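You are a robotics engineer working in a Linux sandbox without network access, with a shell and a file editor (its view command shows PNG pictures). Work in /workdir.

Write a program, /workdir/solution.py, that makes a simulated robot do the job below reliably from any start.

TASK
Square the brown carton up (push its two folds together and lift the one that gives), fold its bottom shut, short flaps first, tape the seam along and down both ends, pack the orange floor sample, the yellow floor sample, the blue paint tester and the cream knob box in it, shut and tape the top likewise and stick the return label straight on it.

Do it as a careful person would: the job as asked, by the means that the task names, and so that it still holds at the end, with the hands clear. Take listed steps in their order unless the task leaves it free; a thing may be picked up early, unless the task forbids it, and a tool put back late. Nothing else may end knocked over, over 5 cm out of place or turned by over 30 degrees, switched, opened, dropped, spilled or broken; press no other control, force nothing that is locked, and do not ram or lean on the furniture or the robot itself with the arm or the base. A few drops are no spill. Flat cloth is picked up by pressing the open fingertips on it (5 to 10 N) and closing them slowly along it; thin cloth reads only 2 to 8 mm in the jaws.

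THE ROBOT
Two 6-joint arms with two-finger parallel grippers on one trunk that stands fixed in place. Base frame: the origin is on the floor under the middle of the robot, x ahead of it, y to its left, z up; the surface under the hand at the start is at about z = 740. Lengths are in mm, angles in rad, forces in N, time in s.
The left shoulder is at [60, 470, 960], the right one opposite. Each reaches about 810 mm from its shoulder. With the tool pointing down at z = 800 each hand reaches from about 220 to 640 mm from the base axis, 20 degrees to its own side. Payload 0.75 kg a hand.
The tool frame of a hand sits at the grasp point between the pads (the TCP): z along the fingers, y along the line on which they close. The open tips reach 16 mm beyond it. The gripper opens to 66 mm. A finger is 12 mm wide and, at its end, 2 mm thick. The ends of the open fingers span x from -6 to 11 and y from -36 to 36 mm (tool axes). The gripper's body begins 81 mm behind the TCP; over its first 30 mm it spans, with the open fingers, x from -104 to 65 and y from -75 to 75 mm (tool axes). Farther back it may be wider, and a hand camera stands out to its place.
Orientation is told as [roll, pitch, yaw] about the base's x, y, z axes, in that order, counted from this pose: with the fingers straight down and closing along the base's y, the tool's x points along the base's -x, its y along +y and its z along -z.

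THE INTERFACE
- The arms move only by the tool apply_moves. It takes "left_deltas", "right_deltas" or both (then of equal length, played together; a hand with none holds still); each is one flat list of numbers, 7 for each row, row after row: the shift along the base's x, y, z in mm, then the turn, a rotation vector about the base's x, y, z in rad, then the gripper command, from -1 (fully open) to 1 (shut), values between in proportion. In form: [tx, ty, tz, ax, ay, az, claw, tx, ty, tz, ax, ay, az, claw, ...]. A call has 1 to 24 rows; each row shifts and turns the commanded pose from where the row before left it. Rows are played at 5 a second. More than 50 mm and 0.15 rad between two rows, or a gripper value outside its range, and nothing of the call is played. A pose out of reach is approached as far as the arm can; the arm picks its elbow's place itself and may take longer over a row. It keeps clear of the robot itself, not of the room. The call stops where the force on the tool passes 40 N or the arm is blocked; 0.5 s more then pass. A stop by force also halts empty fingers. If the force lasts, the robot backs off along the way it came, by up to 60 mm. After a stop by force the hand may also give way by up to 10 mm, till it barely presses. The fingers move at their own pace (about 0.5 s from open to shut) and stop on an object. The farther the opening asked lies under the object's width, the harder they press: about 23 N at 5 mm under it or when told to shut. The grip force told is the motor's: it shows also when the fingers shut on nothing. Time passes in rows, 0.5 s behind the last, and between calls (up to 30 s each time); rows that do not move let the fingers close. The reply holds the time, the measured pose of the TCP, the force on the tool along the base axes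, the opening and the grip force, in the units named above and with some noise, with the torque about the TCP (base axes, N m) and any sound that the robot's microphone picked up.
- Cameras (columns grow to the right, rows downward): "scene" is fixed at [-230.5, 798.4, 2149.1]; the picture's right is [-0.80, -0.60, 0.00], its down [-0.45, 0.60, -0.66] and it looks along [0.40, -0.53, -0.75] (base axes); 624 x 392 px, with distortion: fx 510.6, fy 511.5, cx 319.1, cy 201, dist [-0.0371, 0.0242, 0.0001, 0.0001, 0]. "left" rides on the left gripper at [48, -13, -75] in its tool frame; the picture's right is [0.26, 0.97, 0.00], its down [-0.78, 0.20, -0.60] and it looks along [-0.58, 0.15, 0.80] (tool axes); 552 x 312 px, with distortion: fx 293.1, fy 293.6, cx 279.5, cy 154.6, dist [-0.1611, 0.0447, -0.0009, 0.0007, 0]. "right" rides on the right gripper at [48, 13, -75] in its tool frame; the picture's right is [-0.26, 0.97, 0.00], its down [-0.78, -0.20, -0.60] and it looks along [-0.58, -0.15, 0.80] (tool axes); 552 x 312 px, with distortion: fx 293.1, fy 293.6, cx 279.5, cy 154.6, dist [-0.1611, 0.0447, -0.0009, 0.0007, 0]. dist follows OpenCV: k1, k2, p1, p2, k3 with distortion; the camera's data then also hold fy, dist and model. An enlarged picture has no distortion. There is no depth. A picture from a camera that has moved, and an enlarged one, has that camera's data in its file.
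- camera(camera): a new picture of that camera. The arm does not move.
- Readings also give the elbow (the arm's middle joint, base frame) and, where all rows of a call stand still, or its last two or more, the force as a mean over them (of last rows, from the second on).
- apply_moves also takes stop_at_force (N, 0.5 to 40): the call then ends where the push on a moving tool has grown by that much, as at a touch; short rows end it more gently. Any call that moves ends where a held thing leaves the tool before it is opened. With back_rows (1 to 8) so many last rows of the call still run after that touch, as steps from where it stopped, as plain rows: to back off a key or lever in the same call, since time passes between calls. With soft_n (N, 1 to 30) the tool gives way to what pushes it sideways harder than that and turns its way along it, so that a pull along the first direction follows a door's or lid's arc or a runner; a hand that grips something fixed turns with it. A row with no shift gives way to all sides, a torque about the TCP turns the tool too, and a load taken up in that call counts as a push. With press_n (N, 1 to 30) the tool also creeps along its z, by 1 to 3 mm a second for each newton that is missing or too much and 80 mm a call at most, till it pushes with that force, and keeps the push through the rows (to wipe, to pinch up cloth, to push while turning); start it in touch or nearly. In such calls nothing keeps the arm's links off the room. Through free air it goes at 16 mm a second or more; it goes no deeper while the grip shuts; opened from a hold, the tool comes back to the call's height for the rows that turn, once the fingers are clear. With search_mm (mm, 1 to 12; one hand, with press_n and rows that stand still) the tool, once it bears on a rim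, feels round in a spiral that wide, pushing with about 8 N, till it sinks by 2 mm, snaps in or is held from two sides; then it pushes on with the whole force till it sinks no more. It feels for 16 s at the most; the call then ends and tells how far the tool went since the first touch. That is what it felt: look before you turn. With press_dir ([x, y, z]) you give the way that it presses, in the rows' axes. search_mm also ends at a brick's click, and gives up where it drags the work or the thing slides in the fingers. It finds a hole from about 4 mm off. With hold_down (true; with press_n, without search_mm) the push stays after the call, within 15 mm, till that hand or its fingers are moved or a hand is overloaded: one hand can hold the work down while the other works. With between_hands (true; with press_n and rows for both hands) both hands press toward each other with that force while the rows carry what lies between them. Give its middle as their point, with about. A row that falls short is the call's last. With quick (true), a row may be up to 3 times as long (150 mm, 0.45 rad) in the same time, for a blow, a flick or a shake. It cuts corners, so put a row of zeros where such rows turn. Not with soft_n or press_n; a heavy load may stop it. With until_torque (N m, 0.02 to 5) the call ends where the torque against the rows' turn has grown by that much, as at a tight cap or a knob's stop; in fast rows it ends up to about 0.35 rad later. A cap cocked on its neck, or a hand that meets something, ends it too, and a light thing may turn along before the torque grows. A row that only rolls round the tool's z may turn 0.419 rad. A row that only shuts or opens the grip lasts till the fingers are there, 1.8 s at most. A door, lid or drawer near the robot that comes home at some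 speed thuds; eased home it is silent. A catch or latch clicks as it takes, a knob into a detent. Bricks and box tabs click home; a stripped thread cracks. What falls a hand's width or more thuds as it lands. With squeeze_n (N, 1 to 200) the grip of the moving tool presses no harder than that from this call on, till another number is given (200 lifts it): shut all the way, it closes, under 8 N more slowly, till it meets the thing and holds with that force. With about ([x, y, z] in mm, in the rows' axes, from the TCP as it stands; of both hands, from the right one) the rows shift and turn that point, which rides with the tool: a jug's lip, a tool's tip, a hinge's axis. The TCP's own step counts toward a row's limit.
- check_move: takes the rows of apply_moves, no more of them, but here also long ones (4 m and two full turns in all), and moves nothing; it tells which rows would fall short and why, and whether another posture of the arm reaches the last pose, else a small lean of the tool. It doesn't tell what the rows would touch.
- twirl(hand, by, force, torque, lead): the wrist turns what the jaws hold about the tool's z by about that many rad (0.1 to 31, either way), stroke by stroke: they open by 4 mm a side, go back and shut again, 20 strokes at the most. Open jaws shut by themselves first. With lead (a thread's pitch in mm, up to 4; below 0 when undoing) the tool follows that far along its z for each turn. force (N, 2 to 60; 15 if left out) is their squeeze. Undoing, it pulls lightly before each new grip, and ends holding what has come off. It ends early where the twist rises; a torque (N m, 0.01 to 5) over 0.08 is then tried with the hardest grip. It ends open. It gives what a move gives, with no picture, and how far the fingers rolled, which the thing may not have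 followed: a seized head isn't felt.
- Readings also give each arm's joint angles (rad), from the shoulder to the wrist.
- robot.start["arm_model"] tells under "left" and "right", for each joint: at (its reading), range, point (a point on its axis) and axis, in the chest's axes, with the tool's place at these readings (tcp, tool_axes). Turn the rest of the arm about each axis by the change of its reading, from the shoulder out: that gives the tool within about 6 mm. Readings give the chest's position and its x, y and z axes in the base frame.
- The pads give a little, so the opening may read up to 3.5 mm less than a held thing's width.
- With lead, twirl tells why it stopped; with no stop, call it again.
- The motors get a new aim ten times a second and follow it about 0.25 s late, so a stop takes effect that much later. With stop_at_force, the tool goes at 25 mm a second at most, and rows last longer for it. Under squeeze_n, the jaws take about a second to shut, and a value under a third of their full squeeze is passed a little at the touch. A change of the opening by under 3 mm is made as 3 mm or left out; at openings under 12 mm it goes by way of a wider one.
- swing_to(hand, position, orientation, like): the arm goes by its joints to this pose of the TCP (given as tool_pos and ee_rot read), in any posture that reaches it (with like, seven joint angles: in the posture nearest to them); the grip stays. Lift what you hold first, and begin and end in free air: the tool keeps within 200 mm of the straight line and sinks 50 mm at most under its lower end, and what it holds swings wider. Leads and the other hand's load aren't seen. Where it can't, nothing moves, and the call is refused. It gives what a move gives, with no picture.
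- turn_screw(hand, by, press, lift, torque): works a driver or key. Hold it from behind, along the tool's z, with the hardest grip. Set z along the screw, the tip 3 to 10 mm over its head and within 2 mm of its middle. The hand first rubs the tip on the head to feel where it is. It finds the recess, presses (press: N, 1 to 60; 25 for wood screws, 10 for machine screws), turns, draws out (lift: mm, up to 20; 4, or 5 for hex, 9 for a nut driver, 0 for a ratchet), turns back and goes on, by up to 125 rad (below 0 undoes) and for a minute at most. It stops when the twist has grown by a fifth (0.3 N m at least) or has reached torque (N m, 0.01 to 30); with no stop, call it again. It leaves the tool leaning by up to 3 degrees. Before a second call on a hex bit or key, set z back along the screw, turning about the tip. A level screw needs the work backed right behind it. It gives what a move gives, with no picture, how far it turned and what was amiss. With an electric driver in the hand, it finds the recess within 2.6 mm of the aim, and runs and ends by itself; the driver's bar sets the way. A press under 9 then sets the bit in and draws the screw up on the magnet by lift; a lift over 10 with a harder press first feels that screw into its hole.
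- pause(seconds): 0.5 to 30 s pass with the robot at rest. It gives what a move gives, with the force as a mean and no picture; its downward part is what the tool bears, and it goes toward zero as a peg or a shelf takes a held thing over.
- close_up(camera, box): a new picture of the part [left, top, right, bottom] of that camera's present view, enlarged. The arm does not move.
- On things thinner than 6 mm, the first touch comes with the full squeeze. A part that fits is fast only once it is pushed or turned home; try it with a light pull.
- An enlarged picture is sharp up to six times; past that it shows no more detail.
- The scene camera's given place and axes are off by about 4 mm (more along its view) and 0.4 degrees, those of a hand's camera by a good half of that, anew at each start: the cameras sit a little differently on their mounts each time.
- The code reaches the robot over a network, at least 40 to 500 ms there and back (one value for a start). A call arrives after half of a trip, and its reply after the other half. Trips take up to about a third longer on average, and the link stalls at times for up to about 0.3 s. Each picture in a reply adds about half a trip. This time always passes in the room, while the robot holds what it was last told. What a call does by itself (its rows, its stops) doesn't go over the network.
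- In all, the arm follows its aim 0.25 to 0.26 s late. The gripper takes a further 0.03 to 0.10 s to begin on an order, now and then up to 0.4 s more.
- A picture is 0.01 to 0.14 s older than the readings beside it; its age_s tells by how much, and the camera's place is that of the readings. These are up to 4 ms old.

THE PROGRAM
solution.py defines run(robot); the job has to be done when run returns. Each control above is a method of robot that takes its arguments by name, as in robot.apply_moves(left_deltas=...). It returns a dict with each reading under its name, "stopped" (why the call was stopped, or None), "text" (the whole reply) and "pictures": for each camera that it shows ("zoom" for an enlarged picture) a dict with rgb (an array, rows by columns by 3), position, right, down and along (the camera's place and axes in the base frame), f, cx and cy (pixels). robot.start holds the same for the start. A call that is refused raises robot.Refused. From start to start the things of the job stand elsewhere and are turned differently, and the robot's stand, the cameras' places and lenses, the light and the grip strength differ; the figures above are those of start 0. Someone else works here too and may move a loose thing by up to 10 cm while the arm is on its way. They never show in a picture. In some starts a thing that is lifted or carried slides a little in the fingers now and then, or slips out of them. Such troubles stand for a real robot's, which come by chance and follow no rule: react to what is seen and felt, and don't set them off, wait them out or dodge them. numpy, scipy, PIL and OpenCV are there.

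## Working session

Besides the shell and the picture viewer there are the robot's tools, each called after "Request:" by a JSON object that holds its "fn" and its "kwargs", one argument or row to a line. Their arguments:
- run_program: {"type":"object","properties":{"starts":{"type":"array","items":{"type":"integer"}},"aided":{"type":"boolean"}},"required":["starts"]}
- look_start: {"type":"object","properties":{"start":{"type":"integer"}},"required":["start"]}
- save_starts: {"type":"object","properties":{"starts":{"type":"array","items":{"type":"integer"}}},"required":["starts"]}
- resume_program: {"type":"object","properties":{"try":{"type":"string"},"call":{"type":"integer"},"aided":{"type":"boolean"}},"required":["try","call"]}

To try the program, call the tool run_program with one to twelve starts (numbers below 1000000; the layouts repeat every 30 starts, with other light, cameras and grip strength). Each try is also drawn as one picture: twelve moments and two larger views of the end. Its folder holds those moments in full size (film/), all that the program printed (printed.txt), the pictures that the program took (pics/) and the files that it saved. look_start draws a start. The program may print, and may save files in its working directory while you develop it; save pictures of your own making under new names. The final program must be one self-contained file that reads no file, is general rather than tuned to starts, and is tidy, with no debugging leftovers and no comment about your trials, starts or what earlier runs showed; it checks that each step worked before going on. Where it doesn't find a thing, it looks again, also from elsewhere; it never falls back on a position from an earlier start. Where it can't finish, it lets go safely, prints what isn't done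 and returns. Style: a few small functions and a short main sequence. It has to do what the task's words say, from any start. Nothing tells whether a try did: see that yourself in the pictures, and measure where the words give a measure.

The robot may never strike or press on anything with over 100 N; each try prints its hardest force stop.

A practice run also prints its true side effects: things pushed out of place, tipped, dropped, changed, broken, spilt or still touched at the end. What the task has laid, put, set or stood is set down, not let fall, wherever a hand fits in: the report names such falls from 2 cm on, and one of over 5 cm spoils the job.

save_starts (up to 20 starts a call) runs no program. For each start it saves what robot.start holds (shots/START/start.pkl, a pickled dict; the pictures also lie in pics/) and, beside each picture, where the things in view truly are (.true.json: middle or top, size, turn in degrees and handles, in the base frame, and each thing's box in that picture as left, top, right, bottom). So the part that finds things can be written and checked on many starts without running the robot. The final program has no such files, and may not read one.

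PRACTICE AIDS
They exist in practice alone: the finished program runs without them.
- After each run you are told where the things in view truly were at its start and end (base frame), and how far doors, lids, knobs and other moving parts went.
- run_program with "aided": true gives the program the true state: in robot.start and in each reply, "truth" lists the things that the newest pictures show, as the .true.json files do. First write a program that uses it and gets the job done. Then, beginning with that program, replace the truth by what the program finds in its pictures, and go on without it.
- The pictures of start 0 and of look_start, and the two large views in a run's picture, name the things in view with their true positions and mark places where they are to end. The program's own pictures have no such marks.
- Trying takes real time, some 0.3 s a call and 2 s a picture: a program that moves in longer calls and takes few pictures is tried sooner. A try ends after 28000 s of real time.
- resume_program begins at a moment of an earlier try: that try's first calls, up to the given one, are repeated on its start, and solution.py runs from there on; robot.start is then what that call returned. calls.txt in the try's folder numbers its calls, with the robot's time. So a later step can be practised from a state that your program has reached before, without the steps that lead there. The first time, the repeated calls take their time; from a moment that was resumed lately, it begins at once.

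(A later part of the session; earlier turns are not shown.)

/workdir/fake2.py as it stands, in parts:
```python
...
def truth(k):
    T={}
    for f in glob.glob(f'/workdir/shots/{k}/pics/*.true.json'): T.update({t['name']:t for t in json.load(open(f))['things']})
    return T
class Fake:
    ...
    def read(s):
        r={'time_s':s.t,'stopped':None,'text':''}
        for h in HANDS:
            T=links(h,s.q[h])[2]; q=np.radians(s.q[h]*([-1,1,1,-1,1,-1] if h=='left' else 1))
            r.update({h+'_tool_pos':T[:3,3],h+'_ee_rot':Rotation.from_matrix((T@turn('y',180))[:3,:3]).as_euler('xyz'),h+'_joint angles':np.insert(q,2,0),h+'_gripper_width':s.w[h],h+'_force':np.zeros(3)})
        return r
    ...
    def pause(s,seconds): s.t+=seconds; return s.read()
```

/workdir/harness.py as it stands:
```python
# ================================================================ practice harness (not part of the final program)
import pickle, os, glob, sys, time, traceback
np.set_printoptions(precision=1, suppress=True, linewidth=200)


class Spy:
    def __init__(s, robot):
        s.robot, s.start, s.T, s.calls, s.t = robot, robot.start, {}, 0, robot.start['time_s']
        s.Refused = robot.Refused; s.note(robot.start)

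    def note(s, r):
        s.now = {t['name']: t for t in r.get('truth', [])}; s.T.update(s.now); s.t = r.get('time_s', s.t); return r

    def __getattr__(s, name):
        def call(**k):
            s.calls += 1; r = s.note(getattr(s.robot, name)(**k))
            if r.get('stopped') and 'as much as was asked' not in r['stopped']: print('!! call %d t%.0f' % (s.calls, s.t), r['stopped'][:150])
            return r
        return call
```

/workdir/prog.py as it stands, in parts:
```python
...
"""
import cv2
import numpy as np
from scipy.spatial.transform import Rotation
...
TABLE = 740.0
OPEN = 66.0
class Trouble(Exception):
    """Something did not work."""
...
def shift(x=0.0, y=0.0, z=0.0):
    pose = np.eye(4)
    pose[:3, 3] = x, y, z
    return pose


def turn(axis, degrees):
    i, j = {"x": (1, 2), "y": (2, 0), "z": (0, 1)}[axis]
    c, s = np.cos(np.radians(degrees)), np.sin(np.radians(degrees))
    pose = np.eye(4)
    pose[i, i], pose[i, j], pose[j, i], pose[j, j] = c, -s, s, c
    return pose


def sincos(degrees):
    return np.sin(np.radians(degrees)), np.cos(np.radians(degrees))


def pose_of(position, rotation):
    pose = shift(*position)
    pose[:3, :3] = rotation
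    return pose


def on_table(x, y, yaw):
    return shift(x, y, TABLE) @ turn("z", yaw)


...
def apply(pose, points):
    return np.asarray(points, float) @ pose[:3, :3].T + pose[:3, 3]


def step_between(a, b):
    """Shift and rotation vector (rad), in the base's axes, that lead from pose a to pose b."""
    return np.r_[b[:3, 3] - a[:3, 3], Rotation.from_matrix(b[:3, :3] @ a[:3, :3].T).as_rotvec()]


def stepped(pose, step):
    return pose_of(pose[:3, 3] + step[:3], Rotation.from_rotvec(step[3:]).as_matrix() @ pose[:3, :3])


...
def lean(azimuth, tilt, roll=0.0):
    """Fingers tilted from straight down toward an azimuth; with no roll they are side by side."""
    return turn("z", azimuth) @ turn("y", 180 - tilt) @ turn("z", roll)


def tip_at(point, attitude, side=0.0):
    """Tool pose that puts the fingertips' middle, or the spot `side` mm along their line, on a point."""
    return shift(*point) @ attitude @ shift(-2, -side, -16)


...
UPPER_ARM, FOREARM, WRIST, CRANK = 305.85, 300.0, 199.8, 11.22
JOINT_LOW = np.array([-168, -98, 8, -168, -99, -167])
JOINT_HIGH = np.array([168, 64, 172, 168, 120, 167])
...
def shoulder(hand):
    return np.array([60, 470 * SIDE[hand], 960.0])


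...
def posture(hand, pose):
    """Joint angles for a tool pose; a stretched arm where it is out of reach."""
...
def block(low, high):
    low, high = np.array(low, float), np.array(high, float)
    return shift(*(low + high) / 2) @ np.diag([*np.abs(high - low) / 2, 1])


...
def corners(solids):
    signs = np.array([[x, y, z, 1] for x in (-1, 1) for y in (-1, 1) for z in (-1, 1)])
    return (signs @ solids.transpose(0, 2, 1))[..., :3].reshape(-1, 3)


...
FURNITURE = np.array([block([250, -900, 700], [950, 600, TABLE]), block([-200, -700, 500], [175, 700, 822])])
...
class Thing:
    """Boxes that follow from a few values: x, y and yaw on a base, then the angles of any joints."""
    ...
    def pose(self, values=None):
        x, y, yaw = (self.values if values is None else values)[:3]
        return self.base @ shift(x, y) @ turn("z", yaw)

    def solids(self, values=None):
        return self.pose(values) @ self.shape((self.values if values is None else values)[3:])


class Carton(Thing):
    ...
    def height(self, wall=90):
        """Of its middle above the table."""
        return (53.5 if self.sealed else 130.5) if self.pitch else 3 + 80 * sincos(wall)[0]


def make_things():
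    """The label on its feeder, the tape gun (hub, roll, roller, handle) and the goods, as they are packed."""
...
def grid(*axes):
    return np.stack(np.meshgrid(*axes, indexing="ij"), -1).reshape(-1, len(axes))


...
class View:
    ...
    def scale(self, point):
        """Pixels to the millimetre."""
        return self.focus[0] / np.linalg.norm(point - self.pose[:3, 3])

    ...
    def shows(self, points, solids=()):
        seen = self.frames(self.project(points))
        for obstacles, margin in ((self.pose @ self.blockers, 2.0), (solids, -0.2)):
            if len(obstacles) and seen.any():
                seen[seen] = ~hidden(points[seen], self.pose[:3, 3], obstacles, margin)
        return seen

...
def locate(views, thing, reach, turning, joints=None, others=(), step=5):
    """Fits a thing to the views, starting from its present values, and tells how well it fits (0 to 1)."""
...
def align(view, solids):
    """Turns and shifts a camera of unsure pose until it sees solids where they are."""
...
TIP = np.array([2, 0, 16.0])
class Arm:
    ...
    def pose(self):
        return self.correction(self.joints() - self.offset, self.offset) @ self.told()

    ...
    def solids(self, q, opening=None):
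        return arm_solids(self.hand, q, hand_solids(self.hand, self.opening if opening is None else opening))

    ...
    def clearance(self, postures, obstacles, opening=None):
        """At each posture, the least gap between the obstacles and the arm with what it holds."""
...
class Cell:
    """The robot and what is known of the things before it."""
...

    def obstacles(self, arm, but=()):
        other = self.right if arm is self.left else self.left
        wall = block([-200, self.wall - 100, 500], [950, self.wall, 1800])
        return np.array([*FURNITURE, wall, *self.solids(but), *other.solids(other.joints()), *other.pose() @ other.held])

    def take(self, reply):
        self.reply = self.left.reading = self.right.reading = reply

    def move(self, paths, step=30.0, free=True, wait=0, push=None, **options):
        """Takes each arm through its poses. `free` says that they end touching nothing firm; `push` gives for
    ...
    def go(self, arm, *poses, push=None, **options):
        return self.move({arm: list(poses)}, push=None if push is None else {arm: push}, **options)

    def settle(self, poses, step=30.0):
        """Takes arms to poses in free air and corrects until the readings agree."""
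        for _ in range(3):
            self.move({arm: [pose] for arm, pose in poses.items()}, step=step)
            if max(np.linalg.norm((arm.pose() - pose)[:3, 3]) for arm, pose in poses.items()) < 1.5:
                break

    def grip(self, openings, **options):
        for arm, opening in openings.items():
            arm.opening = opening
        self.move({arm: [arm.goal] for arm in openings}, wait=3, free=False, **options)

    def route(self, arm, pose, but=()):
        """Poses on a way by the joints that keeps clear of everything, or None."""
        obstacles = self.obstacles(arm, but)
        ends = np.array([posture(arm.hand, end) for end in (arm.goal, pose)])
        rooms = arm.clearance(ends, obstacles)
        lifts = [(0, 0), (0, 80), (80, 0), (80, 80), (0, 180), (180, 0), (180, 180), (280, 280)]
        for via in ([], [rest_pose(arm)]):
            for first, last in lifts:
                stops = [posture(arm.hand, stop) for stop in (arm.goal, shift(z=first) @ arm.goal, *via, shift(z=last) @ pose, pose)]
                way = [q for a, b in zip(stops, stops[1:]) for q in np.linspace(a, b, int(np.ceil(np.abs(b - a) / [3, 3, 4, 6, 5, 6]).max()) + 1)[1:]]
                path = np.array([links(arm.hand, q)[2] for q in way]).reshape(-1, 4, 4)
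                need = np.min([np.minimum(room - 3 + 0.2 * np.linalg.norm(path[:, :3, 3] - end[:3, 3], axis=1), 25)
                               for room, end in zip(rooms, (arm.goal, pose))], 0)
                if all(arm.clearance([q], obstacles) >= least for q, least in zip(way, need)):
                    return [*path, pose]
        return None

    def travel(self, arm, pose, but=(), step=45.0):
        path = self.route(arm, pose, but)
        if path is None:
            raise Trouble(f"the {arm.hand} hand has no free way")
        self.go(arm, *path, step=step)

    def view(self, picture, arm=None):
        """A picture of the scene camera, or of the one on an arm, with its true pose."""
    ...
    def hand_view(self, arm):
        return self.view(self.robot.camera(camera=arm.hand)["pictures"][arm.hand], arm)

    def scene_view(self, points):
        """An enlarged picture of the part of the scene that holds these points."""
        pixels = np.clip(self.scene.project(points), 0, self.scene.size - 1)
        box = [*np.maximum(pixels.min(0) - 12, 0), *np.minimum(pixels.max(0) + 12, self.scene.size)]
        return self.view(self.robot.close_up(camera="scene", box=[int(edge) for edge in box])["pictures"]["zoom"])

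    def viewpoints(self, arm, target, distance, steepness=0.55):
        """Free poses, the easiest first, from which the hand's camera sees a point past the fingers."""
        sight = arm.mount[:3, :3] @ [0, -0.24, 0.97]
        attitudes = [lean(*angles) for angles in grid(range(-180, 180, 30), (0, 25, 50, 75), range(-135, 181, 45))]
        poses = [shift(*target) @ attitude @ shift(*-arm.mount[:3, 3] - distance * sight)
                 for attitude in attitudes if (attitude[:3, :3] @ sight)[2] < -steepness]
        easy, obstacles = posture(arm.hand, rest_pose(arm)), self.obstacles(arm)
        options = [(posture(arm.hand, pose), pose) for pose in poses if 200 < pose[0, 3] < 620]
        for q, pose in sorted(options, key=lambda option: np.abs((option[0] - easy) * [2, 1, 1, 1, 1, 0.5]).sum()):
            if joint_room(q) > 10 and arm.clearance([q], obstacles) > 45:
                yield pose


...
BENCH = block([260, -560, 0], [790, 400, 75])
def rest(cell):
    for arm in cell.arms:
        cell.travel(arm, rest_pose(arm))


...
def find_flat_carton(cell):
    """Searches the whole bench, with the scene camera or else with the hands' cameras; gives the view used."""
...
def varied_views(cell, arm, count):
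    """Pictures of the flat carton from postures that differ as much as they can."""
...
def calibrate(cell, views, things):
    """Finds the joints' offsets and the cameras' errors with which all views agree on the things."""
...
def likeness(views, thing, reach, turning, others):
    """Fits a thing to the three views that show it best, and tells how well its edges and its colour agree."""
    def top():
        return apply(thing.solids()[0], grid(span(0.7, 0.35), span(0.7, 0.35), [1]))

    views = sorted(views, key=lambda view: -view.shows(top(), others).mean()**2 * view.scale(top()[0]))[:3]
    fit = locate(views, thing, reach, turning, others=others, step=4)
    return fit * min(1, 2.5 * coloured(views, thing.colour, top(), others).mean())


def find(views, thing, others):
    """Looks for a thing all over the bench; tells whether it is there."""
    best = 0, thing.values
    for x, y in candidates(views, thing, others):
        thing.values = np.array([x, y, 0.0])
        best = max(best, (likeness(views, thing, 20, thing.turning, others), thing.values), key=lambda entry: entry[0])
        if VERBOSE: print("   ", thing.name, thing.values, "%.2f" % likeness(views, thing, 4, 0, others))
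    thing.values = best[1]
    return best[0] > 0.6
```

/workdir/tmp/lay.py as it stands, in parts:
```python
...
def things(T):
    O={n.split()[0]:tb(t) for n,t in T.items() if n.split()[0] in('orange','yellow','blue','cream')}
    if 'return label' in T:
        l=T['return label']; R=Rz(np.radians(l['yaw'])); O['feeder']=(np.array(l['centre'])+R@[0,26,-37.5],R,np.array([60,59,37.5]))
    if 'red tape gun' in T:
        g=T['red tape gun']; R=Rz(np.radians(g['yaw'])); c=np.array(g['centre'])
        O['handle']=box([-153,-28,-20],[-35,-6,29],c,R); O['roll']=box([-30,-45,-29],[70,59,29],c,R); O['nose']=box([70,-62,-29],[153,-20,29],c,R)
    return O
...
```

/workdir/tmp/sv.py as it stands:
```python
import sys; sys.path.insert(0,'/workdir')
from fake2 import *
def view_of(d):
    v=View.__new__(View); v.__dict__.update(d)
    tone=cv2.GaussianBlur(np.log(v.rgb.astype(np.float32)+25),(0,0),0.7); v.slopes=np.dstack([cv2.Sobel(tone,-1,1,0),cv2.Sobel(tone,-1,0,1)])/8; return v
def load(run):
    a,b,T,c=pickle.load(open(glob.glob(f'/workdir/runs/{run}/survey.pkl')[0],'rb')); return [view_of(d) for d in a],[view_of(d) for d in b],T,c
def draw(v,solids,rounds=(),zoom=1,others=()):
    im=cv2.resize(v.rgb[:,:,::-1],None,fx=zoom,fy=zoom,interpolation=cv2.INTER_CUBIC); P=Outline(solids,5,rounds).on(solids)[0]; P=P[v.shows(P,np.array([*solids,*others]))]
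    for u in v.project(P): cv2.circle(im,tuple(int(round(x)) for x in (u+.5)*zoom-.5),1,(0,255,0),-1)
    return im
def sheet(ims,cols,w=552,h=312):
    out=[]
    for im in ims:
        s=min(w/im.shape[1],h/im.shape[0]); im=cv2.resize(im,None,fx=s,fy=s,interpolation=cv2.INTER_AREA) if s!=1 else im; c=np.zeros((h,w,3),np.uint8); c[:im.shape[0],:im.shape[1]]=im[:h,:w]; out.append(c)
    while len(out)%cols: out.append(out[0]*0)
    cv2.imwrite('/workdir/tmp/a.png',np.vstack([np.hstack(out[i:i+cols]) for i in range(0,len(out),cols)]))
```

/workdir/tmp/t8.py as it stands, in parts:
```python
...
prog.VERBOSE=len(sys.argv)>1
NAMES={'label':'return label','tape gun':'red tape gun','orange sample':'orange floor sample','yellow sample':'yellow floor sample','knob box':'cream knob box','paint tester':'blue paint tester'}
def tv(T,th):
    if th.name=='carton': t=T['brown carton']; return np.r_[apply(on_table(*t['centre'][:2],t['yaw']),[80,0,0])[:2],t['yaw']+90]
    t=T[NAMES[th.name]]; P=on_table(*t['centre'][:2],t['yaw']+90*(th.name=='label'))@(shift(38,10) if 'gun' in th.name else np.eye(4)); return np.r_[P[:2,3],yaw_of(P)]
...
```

```bash
cd /workdir
python3 - <<'E'
p='src/4_arms.py'; s=open(p).read()
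s=s.replace('sight = arm.mount[:3, :3] @ [0, -0.24, 0.97]','sight = arm.mount[:3, :3] @ [0, -0.15, 0.99]')
s=s.replace('''    def route(self, arm, pose, but=()):''','''    def room(self, arm, poses, but=(), opening=None):
        """The least of the gaps (mm) and of the joints' rooms (half degrees) at these poses."""
        postures = [posture(arm.hand, pose) for pose in poses]
        joints = 2 * min(map(joint_room, postures))
        return joints if joints < 0 else min(joints, arm.clearance(postures, self.fixtures(but), opening).min())

    def route(self, arm, pose, but=()):''')
s=s.replace('''    def obstacles(self, arm, but=()):
        other = self.right if arm is self.left else self.left
        wall = block([-200, self.wall - 100, 500], [950, self.wall, 1800])
        return np.array([*FURNITURE, wall, *self.solids(but), *other.solids(other.joints()), *other.pose() @ other.held])
''','''    def fixtures(self, but=()):
        return np.array([FURNITURE[1], block([-200, self.wall - 100, 500], [950, self.wall, 1800]), *self.solids(but)])

    def obstacles(self, arm, but=()):
        other = self.right if arm is self.left else self.left
        return np.array([FURNITURE[0], *self.fixtures(but), *other.solids(other.joints()), *other.pose() @ other.held])
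''')
open(p,'w').write(s)
p='src/5_survey.py'; s=open(p).read()
s=s.replace('''        if VERBOSE: print("   ", thing.name, thing.values, "%.2f" % likeness(views, thing, 4, 0, others))
''','')
s=s.replace('''    views = sorted(views, key=lambda view: -view.shows(top(), others).mean()**2 * view.scale(top()[0]))[:3]
''','''    points = np.r_[top(), corners(thing.solids())]
    views = sorted(views, key=lambda view: -view.shows(points, others).mean()**3 * view.scale(points[0]))[:3]
''').replace('best[0] > 0.6','best[0] > 0.7')
s+='''

def look(cell, arm, target, distance, attempt=0):
    """A picture of a point; each further attempt takes it from elsewhere."""
    poses = list(islice(cell.viewpoints(arm, target, distance), 12 * attempt + 1))
    if not poses:
        raise Trouble("there is nowhere to look from")
    cell.travel(arm, poses[-1])
    return cell.hand_view(arm)


def search(cell, thing, arms, views=()):
    """Finds a thing anywhere on the bench, with more and more pictures of where it was last seen and of the rest."""
    views, others = list(views), cell.solids([thing])
    spots = [thing.values[:2]] * (thing in cell.things) + [(430, 270), (450, -400), (640, 150), (640, -200), (400, 0)]
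    for attempt, (x, y) in enumerate([*spots, *spots]):
        if views and find(views, thing, others):
            return views
        arm = min(arms, key=lambda arm: -y * arm.side)
        if y * arm.side > -60:
            views.append(look(cell, arm, [x, y, TABLE + 20], 340, attempt // len(spots)))
    raise Trouble(f"the {thing.name} was not found")


def survey(cell):
    """Calibrates arms and cameras on the flat carton, then finds everything else."""
    carton, bench = cell.carton, Thing("bench", [BENCH])
    cell.things = [bench]
    for _ in range(3):
        find_flat_carton(cell)
        views = [cell.scene_view(corners(bench.solids()))]
        pictures = [view for arm in cell.arms for view in varied_views(cell, arm, 7)]
        views += [view for view in pictures if align(view, carton.solids()) > 0.6]
        if len(views) > 11 and calibrate(cell, views, [carton]) > 0.85:
            break
        cell.errors[:] = 0
    else:
        raise Trouble("the cameras could not be calibrated")
    views += [look(cell, arm, [x, y * arm.side, TABLE], 380) for arm in cell.arms for x, y in ((640, 180), (450, 340))]
    found = [carton]
    for thing in make_things():
        cell.things = found + [bench] * 0
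        views = search(cell, thing, cell.arms, views)
        found.append(thing)
    cell.things = found
    cell.label, cell.gun, *cell.goods = found[1:]
    cell.wall = min(cell.wall, cell.gun.values[1] - 180)
    calibrate(cell, views, found)


def watch_carton(cell, arms, joints, reach=30, turning=12):
    """Fits the carton, with these ranges of its joints, to fresh pictures; tells whether it fits them."""
    carton, views = cell.carton, []
    expected = carton.values
    for attempt in range(2):
        middle = apply(carton.pose(), [0, 0, carton.height(expected[3]) + 40 * bool(carton.pitch)])
        views += [look(cell, arm, middle, 420, attempt) for arm in arms]
        if attempt:
            views.append(cell.scene_view(corners(carton.solids())))
        if locate(views, carton, reach * (1 + 2 * attempt), turning * (1 + attempt), joints, cell.solids([carton])) > 0.75:
            return True
        carton.values = expected
    return False
'''
open(p,'w').write(s)
p='src/1_poses.py'; s=open(p).read()
s=s.replace('import cv2\n','from itertools import islice\n\nimport cv2\n'); open(p,'w').write(s)
E
cat > src/6_carton.py <<'E'


# ---------------------------------------------------------------- squaring and turning the carton

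WALL, NEAR, RIGHT_FLAP, FAR, LEFT_FLAP = range(3, 8)


def blend(start, end, share):
    return stepped(start, share * step_between(start, end))


def pressing(arm, point, tilt=32):
    """Shut fingers on a point, reaching from the shoulder, with their gripping edge down."""
    way = point - shoulder(arm.hand)
    return tip_at(point, lean(np.degrees(np.arctan2(way[1], way[0])), tilt))


def slide(cell, place):
    """Drags the carton, flat or shut, to a place under two pressing hands."""
    carton, end = cell.carton, on_table(*place)
    start = carton.pose()
    spot = [-55, 70, 110] if carton.pitch else [-60, 130, 11]
    way = [blend(start, end, share) for share in np.linspace(0, 1, 6)]
    paths = {arm: [pressing(arm, apply(pose, spot * np.array([1, arm.side, 1]))) for pose in way] for arm in cell.arms}
    for arm, path in paths.items():
        arm.opening = 0
        cell.travel(arm, shift(z=40) @ path[0])
    cell.settle({arm: shift(z=8) @ path[0] for arm, path in paths.items()}, step=15)
    cell.move({arm: path[:1] for arm, path in paths.items()}, push={arm: [0, 0, -8] for arm in paths}, step=5, free=False)
    drag = {arm: (path[-1] - path[0])[:3, 3] for arm, path in paths.items()}
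    cell.move({arm: path[1:] for arm, path in paths.items()}, step=10, free=False, wait=2,
              push={arm: 3 * way / (np.linalg.norm(way) + 5) + [0, 0, -8] for arm, way in drag.items()})
    cell.move({arm: [arm.goal] for arm in paths}, push={arm: [0, 0, -3] for arm in paths}, free=False)
    carton.values[:3] = place
    cell.move({arm: [shift(z=50) @ arm.goal] for arm in paths}, push={arm: [0, 0, 0] for arm in paths}, step=15)


def front_frame(carton):
    """On the table under the middle of the wall on which the carton lies."""
    return carton.pose() @ shift(y=80 * sincos(carton.values[WALL])[1])


def hook_pose(front, x, z):
    return front @ tip_at([x, -80, z], lean(-8, 36, 90), -33)


def pin_pose(front, x=-116, y=-80, z=5):
    return front @ tip_at([x, y, z], lean(-8, 45, 90))


def pinch_pose(front, flap, wall):
    """On the raised flap of the upper long wall, when the walls stand at an angle."""
    (rise, run), (sin, cos) = sincos(flap), sincos(wall)
    return front @ tip_at([-50.5 - 45 * run, -75 - 160 * cos, 4.5 + 160 * sin + 45 * rise],
                          lean(0, 90 - flap) @ turn("x", -25) @ turn("z", 90))


def raise_flap(cell, height):
    """One hand holds the flat carton down; a finger of the other slips under its upper flap and bends that up."""
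    left, right = cell.arms
    front = front_frame(cell.carton)
    hold = front @ tip_at([25, -80, 12], lean(80, 35))
    right.opening, left.opening = 40, OPEN
    cell.travel(right, shift(z=50) @ hold)
    cell.travel(left, hook_pose(front, -146, 70))
    cell.settle({right: shift(z=10) @ hold, left: hook_pose(front, -146, 20)}, step=15)
    cell.go(right, hold, push=[0, 0, -14], step=4, free=False)
    cell.settle({left: hook_pose(front, -143, height + 2)}, step=6)
    cell.go(left, hook_pose(front, -143, height), hook_pose(front, -118, height), hook_pose(front, -118, 20), step=4, free=False)
    arc = [hook_pose(front, -50.5 - 66 * cos, 12 + 66 * sin) for sin, cos in map(sincos, range(10, 106, 5))]
    cell.go(left, *arc, step=8, free=False, wait=5)
    cell.go(left, *arc[:2:-1], step=12)
    cell.go(left, hook_pose(front, -140, 45), hook_pose(front, -146, 70), step=15)
    cell.go(right, shift(z=70) @ hold, push=[0, 0, 0], step=15)


def lift_wall(cell):
    """Lifts the upper wall by its raised flap, past square, so that it springs back to square."""
    left, right = cell.arms
    front, flap, wall = front_frame(cell.carton), -cell.carton.values[FAR], cell.carton.values[WALL]
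    left.opening, right.opening = 0, 40
    cell.travel(left, pin_pose(front, -135, z=45))
    cell.settle({left: pin_pose(front, z=14)}, step=12)
    cell.go(left, pin_pose(front), push=[0, 0, -10], step=4, free=False)
    cell.travel(right, pinch_pose(front, flap, wall) @ shift(z=-50))
    cell.settle({right: pinch_pose(front, flap, wall)}, step=12)
    cell.grip({right: 0})
    cell.go(right, *[pinch_pose(front, flap, angle) for angle in np.linspace(wall, 120, 13)], step=10, free=False)
    cell.go(left, pin_pose(front, -128, z=17), push=[0, 0, 0], step=8)
    cell.go(left, pin_pose(front, -130, -20, 19), pin_pose(front, -130, 180, 35), pin_pose(front, -130, 250, 155))
    cell.go(right, pinch_pose(front, flap, 130), shift(z=-6) @ pinch_pose(front, flap, 141), step=6, free=False)
    cell.take(cell.robot.pause(seconds=8))
    cell.go(right, pinch_pose(front, flap, 125), pinch_pose(front, flap, 105), step=8, free=False)
    cell.grip({right: 50})
    cell.go(right, right.goal @ shift(z=-80), step=15)
    cell.carton.values[:2], cell.carton.values[WALL] = front[:2, 3], 90


def stand_up(cell, place):
    """Takes the lying carton by its short flaps and stands it up, open end upward."""
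    carton = cell.carton
    start, end = carton.pose() @ shift(z=83), on_table(*place)
    carton.pitch = 90
    end, carton.pitch = end @ shift(z=carton.height()), 0

    def pinch(arm, share, back=0):
        middle = shift(z=48 * abs(np.sin(np.pi * share))**0.6) @ blend(start, end, share) @ turn("y", 90 * share)
        return (middle @ shift(-47, 111.5 * arm.side) @ turn("z", -arm.side * (3 + share * (9 + 3 * arm.side)))
                @ shift(-54 - back, 0, 22 + 0.2 * back * (1 - share)) @ lean(0, 76))

    for arm in cell.arms:
        arm.opening = 44
        cell.travel(arm, shift(z=20) @ pinch(arm, 0, 60))
    cell.move({arm: [pinch(arm, 0, 50)] for arm in cell.arms})
    cell.settle({arm: pinch(arm, 0) for arm in cell.arms}, step=15)
    cell.grip({arm: 0 for arm in cell.arms})
    cell.move({arm: [pinch(arm, share) for share in np.linspace(0, 1, 13)] for arm in cell.arms}, step=12, free=False)
    cell.move({arm: [shift(z=-6) @ pinch(arm, 1)] for arm in cell.arms}, step=2, free=False)
    cell.grip({arm: 44 for arm in cell.arms})
    carton.values[:3], carton.pitch = place, 90
    cell.move({arm: [pinch(arm, 1, 55) @ turn("y", -20)] for arm in cell.arms}, step=20)


def lay_down(cell, place):
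    """Squeezes the standing carton by its short walls and tips it away, so that its lower end faces the robot."""
    carton = cell.carton
    start, end = carton.pose(), on_table(*place)

    def middle(share):
        sin, cos = sincos(90 * share)
        return blend(start, end, share) @ shift(z=83 * sin + 131 * cos + 8 * (0 < share < 1)) @ turn("y", 90 * share)

    def squeeze(arm, share, off=0, back=0):
        return (middle(share) @ shift(-60, arm.side * (113 + off), -12) @ turn("y", np.interp(share, (0, 0.35), (-50, -25)) - 90 * share)
                @ shift(z=back) @ tip_at([0, 0, 0], lean(-90 * arm.side, 42, -90 * arm.side), 33 * arm.side))

    shares = np.linspace(0, 1, 10)
    for arm in cell.arms:
        arm.opening, arm.contact = OPEN, TIP + [0, 33 * arm.side, 0]
        cell.travel(arm, squeeze(arm, 0, 20, 60))
    cell.settle({arm: squeeze(arm, 0, 14) for arm in cell.arms}, step=20)
    cell.move({arm: [squeeze(arm, 0)] for arm in cell.arms}, step=4, free=False)
    cell.move({arm: [squeeze(arm, share) for share in (0, 0, *shares)] for arm in cell.arms}, step=10, free=False,
              push={arm: [-7 * arm.side * middle(share)[:3, 1] for share in (0, 0, *shares)] for arm in cell.arms})
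    cell.move({arm: [shift(z=-5) @ squeeze(arm, 1)] for arm in cell.arms}, step=3, free=False)
    carton.values, carton.pitch, carton.sealed = np.r_[place, 180 - carton.values[WALL], 0, 0, 0, 0], 0, True
    cell.move({arm: [squeeze(arm, 1, 5), squeeze(arm, 1, 20), shift(z=90) @ squeeze(arm, 1, 20)] for arm in cell.arms},
              push={arm: [0, 0, 0] for arm in cell.arms}, step=15)
    for arm in cell.arms:
        arm.contact = TIP


# ---------------------------------------------------------------- folding an end shut

def rim_frame(carton, place=None):
    """Between the hinges of the standing carton's upper short flaps."""
    return carton.pose(place) @ shift(z=carton.height() + 47)


def resting_on(point, normal, attitude):
    """Tool pose that rests the nearest corner of a fingertip on a surface."""
    reach = (grid((-6, 6), (-1, 1), [0]) @ attitude[:3, :3].T @ normal).min()
    return tip_at(point - reach * normal, attitude)


def fold_short_flaps(cell):
    """Both hands bend the short flaps well past shut, so that they spring back to shut."""
    rim, angles = rim_frame(cell.carton), range(0, 161, 10)

    def outward(arm, angle):
        sin, cos = sincos(angle)
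        return np.array([0, arm.side * cos, sin])

    def finger(arm, angle, radius=None, off=0):
        (sin, cos), radius = sincos(angle), radius or np.interp(angle, (60, 150), (48, 36))
        point = [0, arm.side * (110 - radius * sin), radius * cos] + (3 + off) * outward(arm, angle)
        attitude = lean(-90 * arm.side, np.interp(angle, (0, 90, 130), (42, 28, 21)), -90 * arm.side)
        return rim @ resting_on(point, outward(arm, angle), attitude) @ shift(y=34 * arm.side)

    for arm in cell.arms:
        arm.opening, arm.contact = OPEN, TIP - [0, 34 * arm.side, 0]
        cell.travel(arm, finger(arm, 0, 105, 45))
    cell.move({arm: [finger(arm, 0, 48, 30), finger(arm, 0, 48, 12)] for arm in cell.arms})
    cell.move({arm: [finger(arm, angle) for angle in angles] for arm in cell.arms}, step=6, free=False, wait=10,
              push={arm: [-np.interp(angle, (0, 50, 100, 160), (2, 3.5, 4.5, 7)) * rim[:3, :3] @ outward(arm, angle)
                          for angle in angles] for arm in cell.arms})
    cell.move({arm: [finger(arm, angle) for angle in (140, 120, 100, 80, 55)] for arm in cell.arms},
              push={arm: [0, 0, 0] for arm in cell.arms}, step=10)
    cell.carton.values[[RIGHT_FLAP, LEFT_FLAP]] = 90
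    cell.move({arm: [finger(arm, 55, 45, 80)] for arm in cell.arms})
    for arm in cell.arms:
        arm.contact = TIP


def long_flap(rim, side, angle):
    """The hinge frame of the near (side 1) or the far (side -1) flap, with z along the flap."""
    return rim @ shift(-80 * side, 0, 3.5) @ turn("y", side * angle)


def corner_pose(rim, arm, angle, back=0):
    """The left hand on the near flap's left corner, or the right hand on the far flap's right one."""
    return (long_flap(rim, arm.side, angle) @ shift(-1.5 * arm.side, 84 * arm.side, 60)
            @ lean(-90 * arm.side, 55, 90 - 90 * arm.side) @ shift(z=-back))


def holding_pose(rim, angle, off=0):
    """A finger of the left hand on the near flap; at 90 degrees the other one lies on the far flap."""
    point = apply(long_flap(rim, 1, angle), [-3 - off, 45, np.interp(angle, (40, 90), (52, 47))])
    attitude = pose_of([0, 0, 0], rim[:3, :3]) @ lean(-90, 45)
    return tip_at(point, attitude, -33) @ shift(-np.interp(angle, (20, 90), (0, 6)))


def fold_long_flaps(cell, place):
    """Carries the carton to a place by its long flaps and folds them; the left hand stays, holding both shut."""
    (left, right), carton = cell.arms, cell.carton
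    start, rim = rim_frame(carton), rim_frame(carton, place)
    angles = {left: (carton.values[NEAR], 66), right: (carton.values[FAR], 40)}
    paths = {arm: [corner_pose(shift(z=6 * abs(np.sin(np.pi * share))**0.5) @ blend(start, rim, share), arm,
                               np.interp(share, (0, 1), angles[arm])) for share in np.linspace(0, 1, 10)] for arm in cell.arms}
    for arm, path in paths.items():
        arm.opening = 50
        cell.travel(arm, path[0] @ shift(z=-70))
    cell.settle({arm: path[0] for arm, path in paths.items()}, step=15)
    cell.grip({left: 0, right: 0})
    cell.move(paths, step=8, free=False, wait=10)
    carton.values[:3], carton.values[[NEAR, FAR]] = place, 90
    cell.move({left: [corner_pose(rim, left, angle) for angle in (52, 42, 34)],
               right: [corner_pose(rim, right, angle) for angle in (46, 58, 70)]}, step=8, free=False)
    cell.grip({left: 24})
    cell.go(left, corner_pose(rim, left, 34, 60))
    left.opening, left.contact = OPEN, TIP - [0, 33, 0]
    cell.go(left, shift(z=60) @ left.goal, shift(z=70) @ holding_pose(rim, 10, 6), holding_pose(rim, 10, 6))
    part = 20, 30, 40, 50, 58
    cell.go(left, *[holding_pose(rim, angle) for angle in part], step=6, free=False,
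            push=[rim[:3, :3] @ [np.interp(angle, (20, 50), (0, 1.5)), 0, np.interp(angle, (20, 60), (0, -2))] for angle in part])
    left.contact, right.opening = TIP, 28
    cell.go(right, corner_pose(rim, right, 65), wait=3, free=False)
    cell.go(right, shift(*rim[:3, :3] @ [0, -65, 15]) @ right.goal, step=12)
    cell.go(left, *[holding_pose(rim, angle) for angle in (70, 80, 90)], step=5, free=False,
            push=[[0, 0, -6], [0, 0, -9], [0, 0, -14]])
E
python3 build.py; cat > tmp/off.py <<'E'
"""offline world from the truth, with a watcher of joint room and clearance"""
from t8 import *
import prog
GUNS={5:(420,-330,-5),14:(502,-318,5),18:(470,-480,0),25:(452,-318,5),27:(560,-370,0),29:(480,-360,0)}
def world(k):
    r=Fake(k); cell=Cell(r); T=truth(k); T.setdefault('red tape gun',{'centre':GUNS.get(k,(0,0,0))[:2],'yaw':GUNS.get(k,(0,0,0))[2]}); T.setdefault('blue paint tester',{'centre':(560,260),'yaw':0})
    cell.things=[cell.carton]+make_things(); cell.label,cell.gun,*cell.goods=cell.things[1:]
    for th in cell.things: th.values[:3]=tv(T,th)
    cell.wall=min(cell.wall,cell.gun.values[1]-180); cell.worst={}; cell.but=[cell.carton]
    def watch(rows):
        for a in cell.arms:
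            if a.hand not in rows: continue
            q=r.q[a.hand]; o=cell.right if a is cell.left else cell.left; j=np.r_[q-JOINT_LOW,JOINT_HIGH-q,q[2]-CRANK-12,q[4]-4]
            V={'q%d'%[0,1,2,3,4,5,0,1,2,3,4,5,2,4][j.argmin()]:j.min(),'plat':a.clearance([q],cell.fixtures()[:1],r.w[a.hand])[0],'wall':a.clearance([q],cell.fixtures()[1:2],r.w[a.hand])[0],'arm':a.clearance([q],o.solids(r.q[o.hand],r.w[o.hand]),r.w[a.hand])[0]}
            for th in cell.things:
                if th not in cell.but: V[th.name[:5]]=a.clearance([q],th.solids(),r.w[a.hand])[0]
            for n,v in V.items(): n=a.hand[0].upper()+n; cell.worst[n]=min(cell.worst.get(n,99),v)
    r.watch=watch; return r,cell
def report(cell,tag,lim=15):
    w={n:round(v) for n,v in cell.worst.items() if v<(5 if n[1]=='q' else lim)}; cell.worst={}
    return ' %s%s'%(tag,str(w).replace("'","").replace(': ','=')) if w else ''
E
cat > tmp/t9.py <<'E'
from off import *
for k in [int(a) for a in sys.argv[1:]] or range(30):
    r,cell=world(k); c=cell.carton; cell.things=cell.things[:3]; out=''; rest(cell); cell.worst={}
    def S(tag,f,*a):
        global out
        try: f(cell,*a); rest(cell)
        except Trouble as e: out+=' [%s %s]'%(tag,e)
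        out+=report(cell,tag)
    S('slide',slide,(445,-10,0)); S('hook',raise_flap,4); c.values[FAR]=-38; S('lift',lift_wall); S('up',stand_up,(395,-50,0)); S('short',fold_short_flaps); S('long',fold_long_flaps,(404,-84,42))
    S('lay',lay_down,(467,-40,0)); S('up2',stand_up,(385,40,0)); S('short2',fold_short_flaps); S('long2',fold_long_flaps,(404,-84,42)); S('slide2',slide,(400,10,15))
    print(k,out,r.n,round(r.t))
E
cd tmp; python3 t9.py 20 17 5 0 3 2
```

```text
20  slide{Lq4=-4, Rq4=-4, Rq5=-13, Lq5=-13} hook{Larm=-18} lift{Lplat=-5, Larm=8, Rplat=12, Rarm=13, Rq5=-7} up{Lplat=7, Lq5=2, Rplat=10} long{Lq4=3} [up2 the left hand has no free way] [long2 the left hand has no free way] long2{Lq4=3} [slide2 the left hand has no free way] 135 405
17  slide{Lq4=-4, Rq4=-3, Rq5=-13, Lq5=-13} hook{Larm=-18} lift{Lplat=-5, Larm=8, Rplat=12, Rarm=13, Rtape =10, Rq5=-7} up{Lplat=7, Lq5=2, Rplat=10} long{Lq4=3} [up2 the left hand has no free way] short2{Rtape =14} [long2 the left hand has no free way] long2{Lq4=3} [slide2 the left hand has no free way] 135 405
5  slide{Lq4=-3, Rq4=-3, Rq5=-13} hook{Larm=-18} lift{Lplat=-5, Larm=8, Rplat=12, Rarm=13, Rq5=-7} up{Lplat=7, Lq5=2, Rplat=10} long{Lq4=3} [up2 the left hand has no free way] [long2 the left hand has no free way] long2{Lq4=3} [slide2 the left hand has no free way] 137 417
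0  slide{Lq4=-3, Rq4=-3, Rq5=-13} hook{Larm=-18} lift{Lplat=-5, Larm=8, Rplat=12, Rarm=13, Rq5=-7} up{Lplat=7, Lq5=2, Rplat=10} long{Lq4=3} [up2 the left hand has no free way] [long2 the left hand has no free way] long2{Lq4=3} [slide2 the left hand has no free way] 138 414
3  slide{Lq4=-3, Rq4=-4, Rq5=-13} hook{Larm=-18} lift{Lplat=-4, Larm=8, Rplat=12, Rarm=13, Rq5=-7} up{Lplat=7, Lq5=2, Rplat=10} long{Lq4=3} [up2 the left hand has no free way] [long2 the left hand has no free way] long2{Lq4=3} [slide2 the left hand has no free way] 135 410
2  slide{Lq4=-3, Rq4=-3, Rq5=-13} hook{Larm=-18} lift{Lplat=-5, Larm=8, Rplat=11, Rarm=11, Rq5=-7} up{Lplat=7, Lq5=2, Rplat=10} long{Lq4=3} [up2 the left hand has no free way] [long2 the left hand has no free way] long2{Lq4=3} [slide2 the left hand has no free way] 135 406
```

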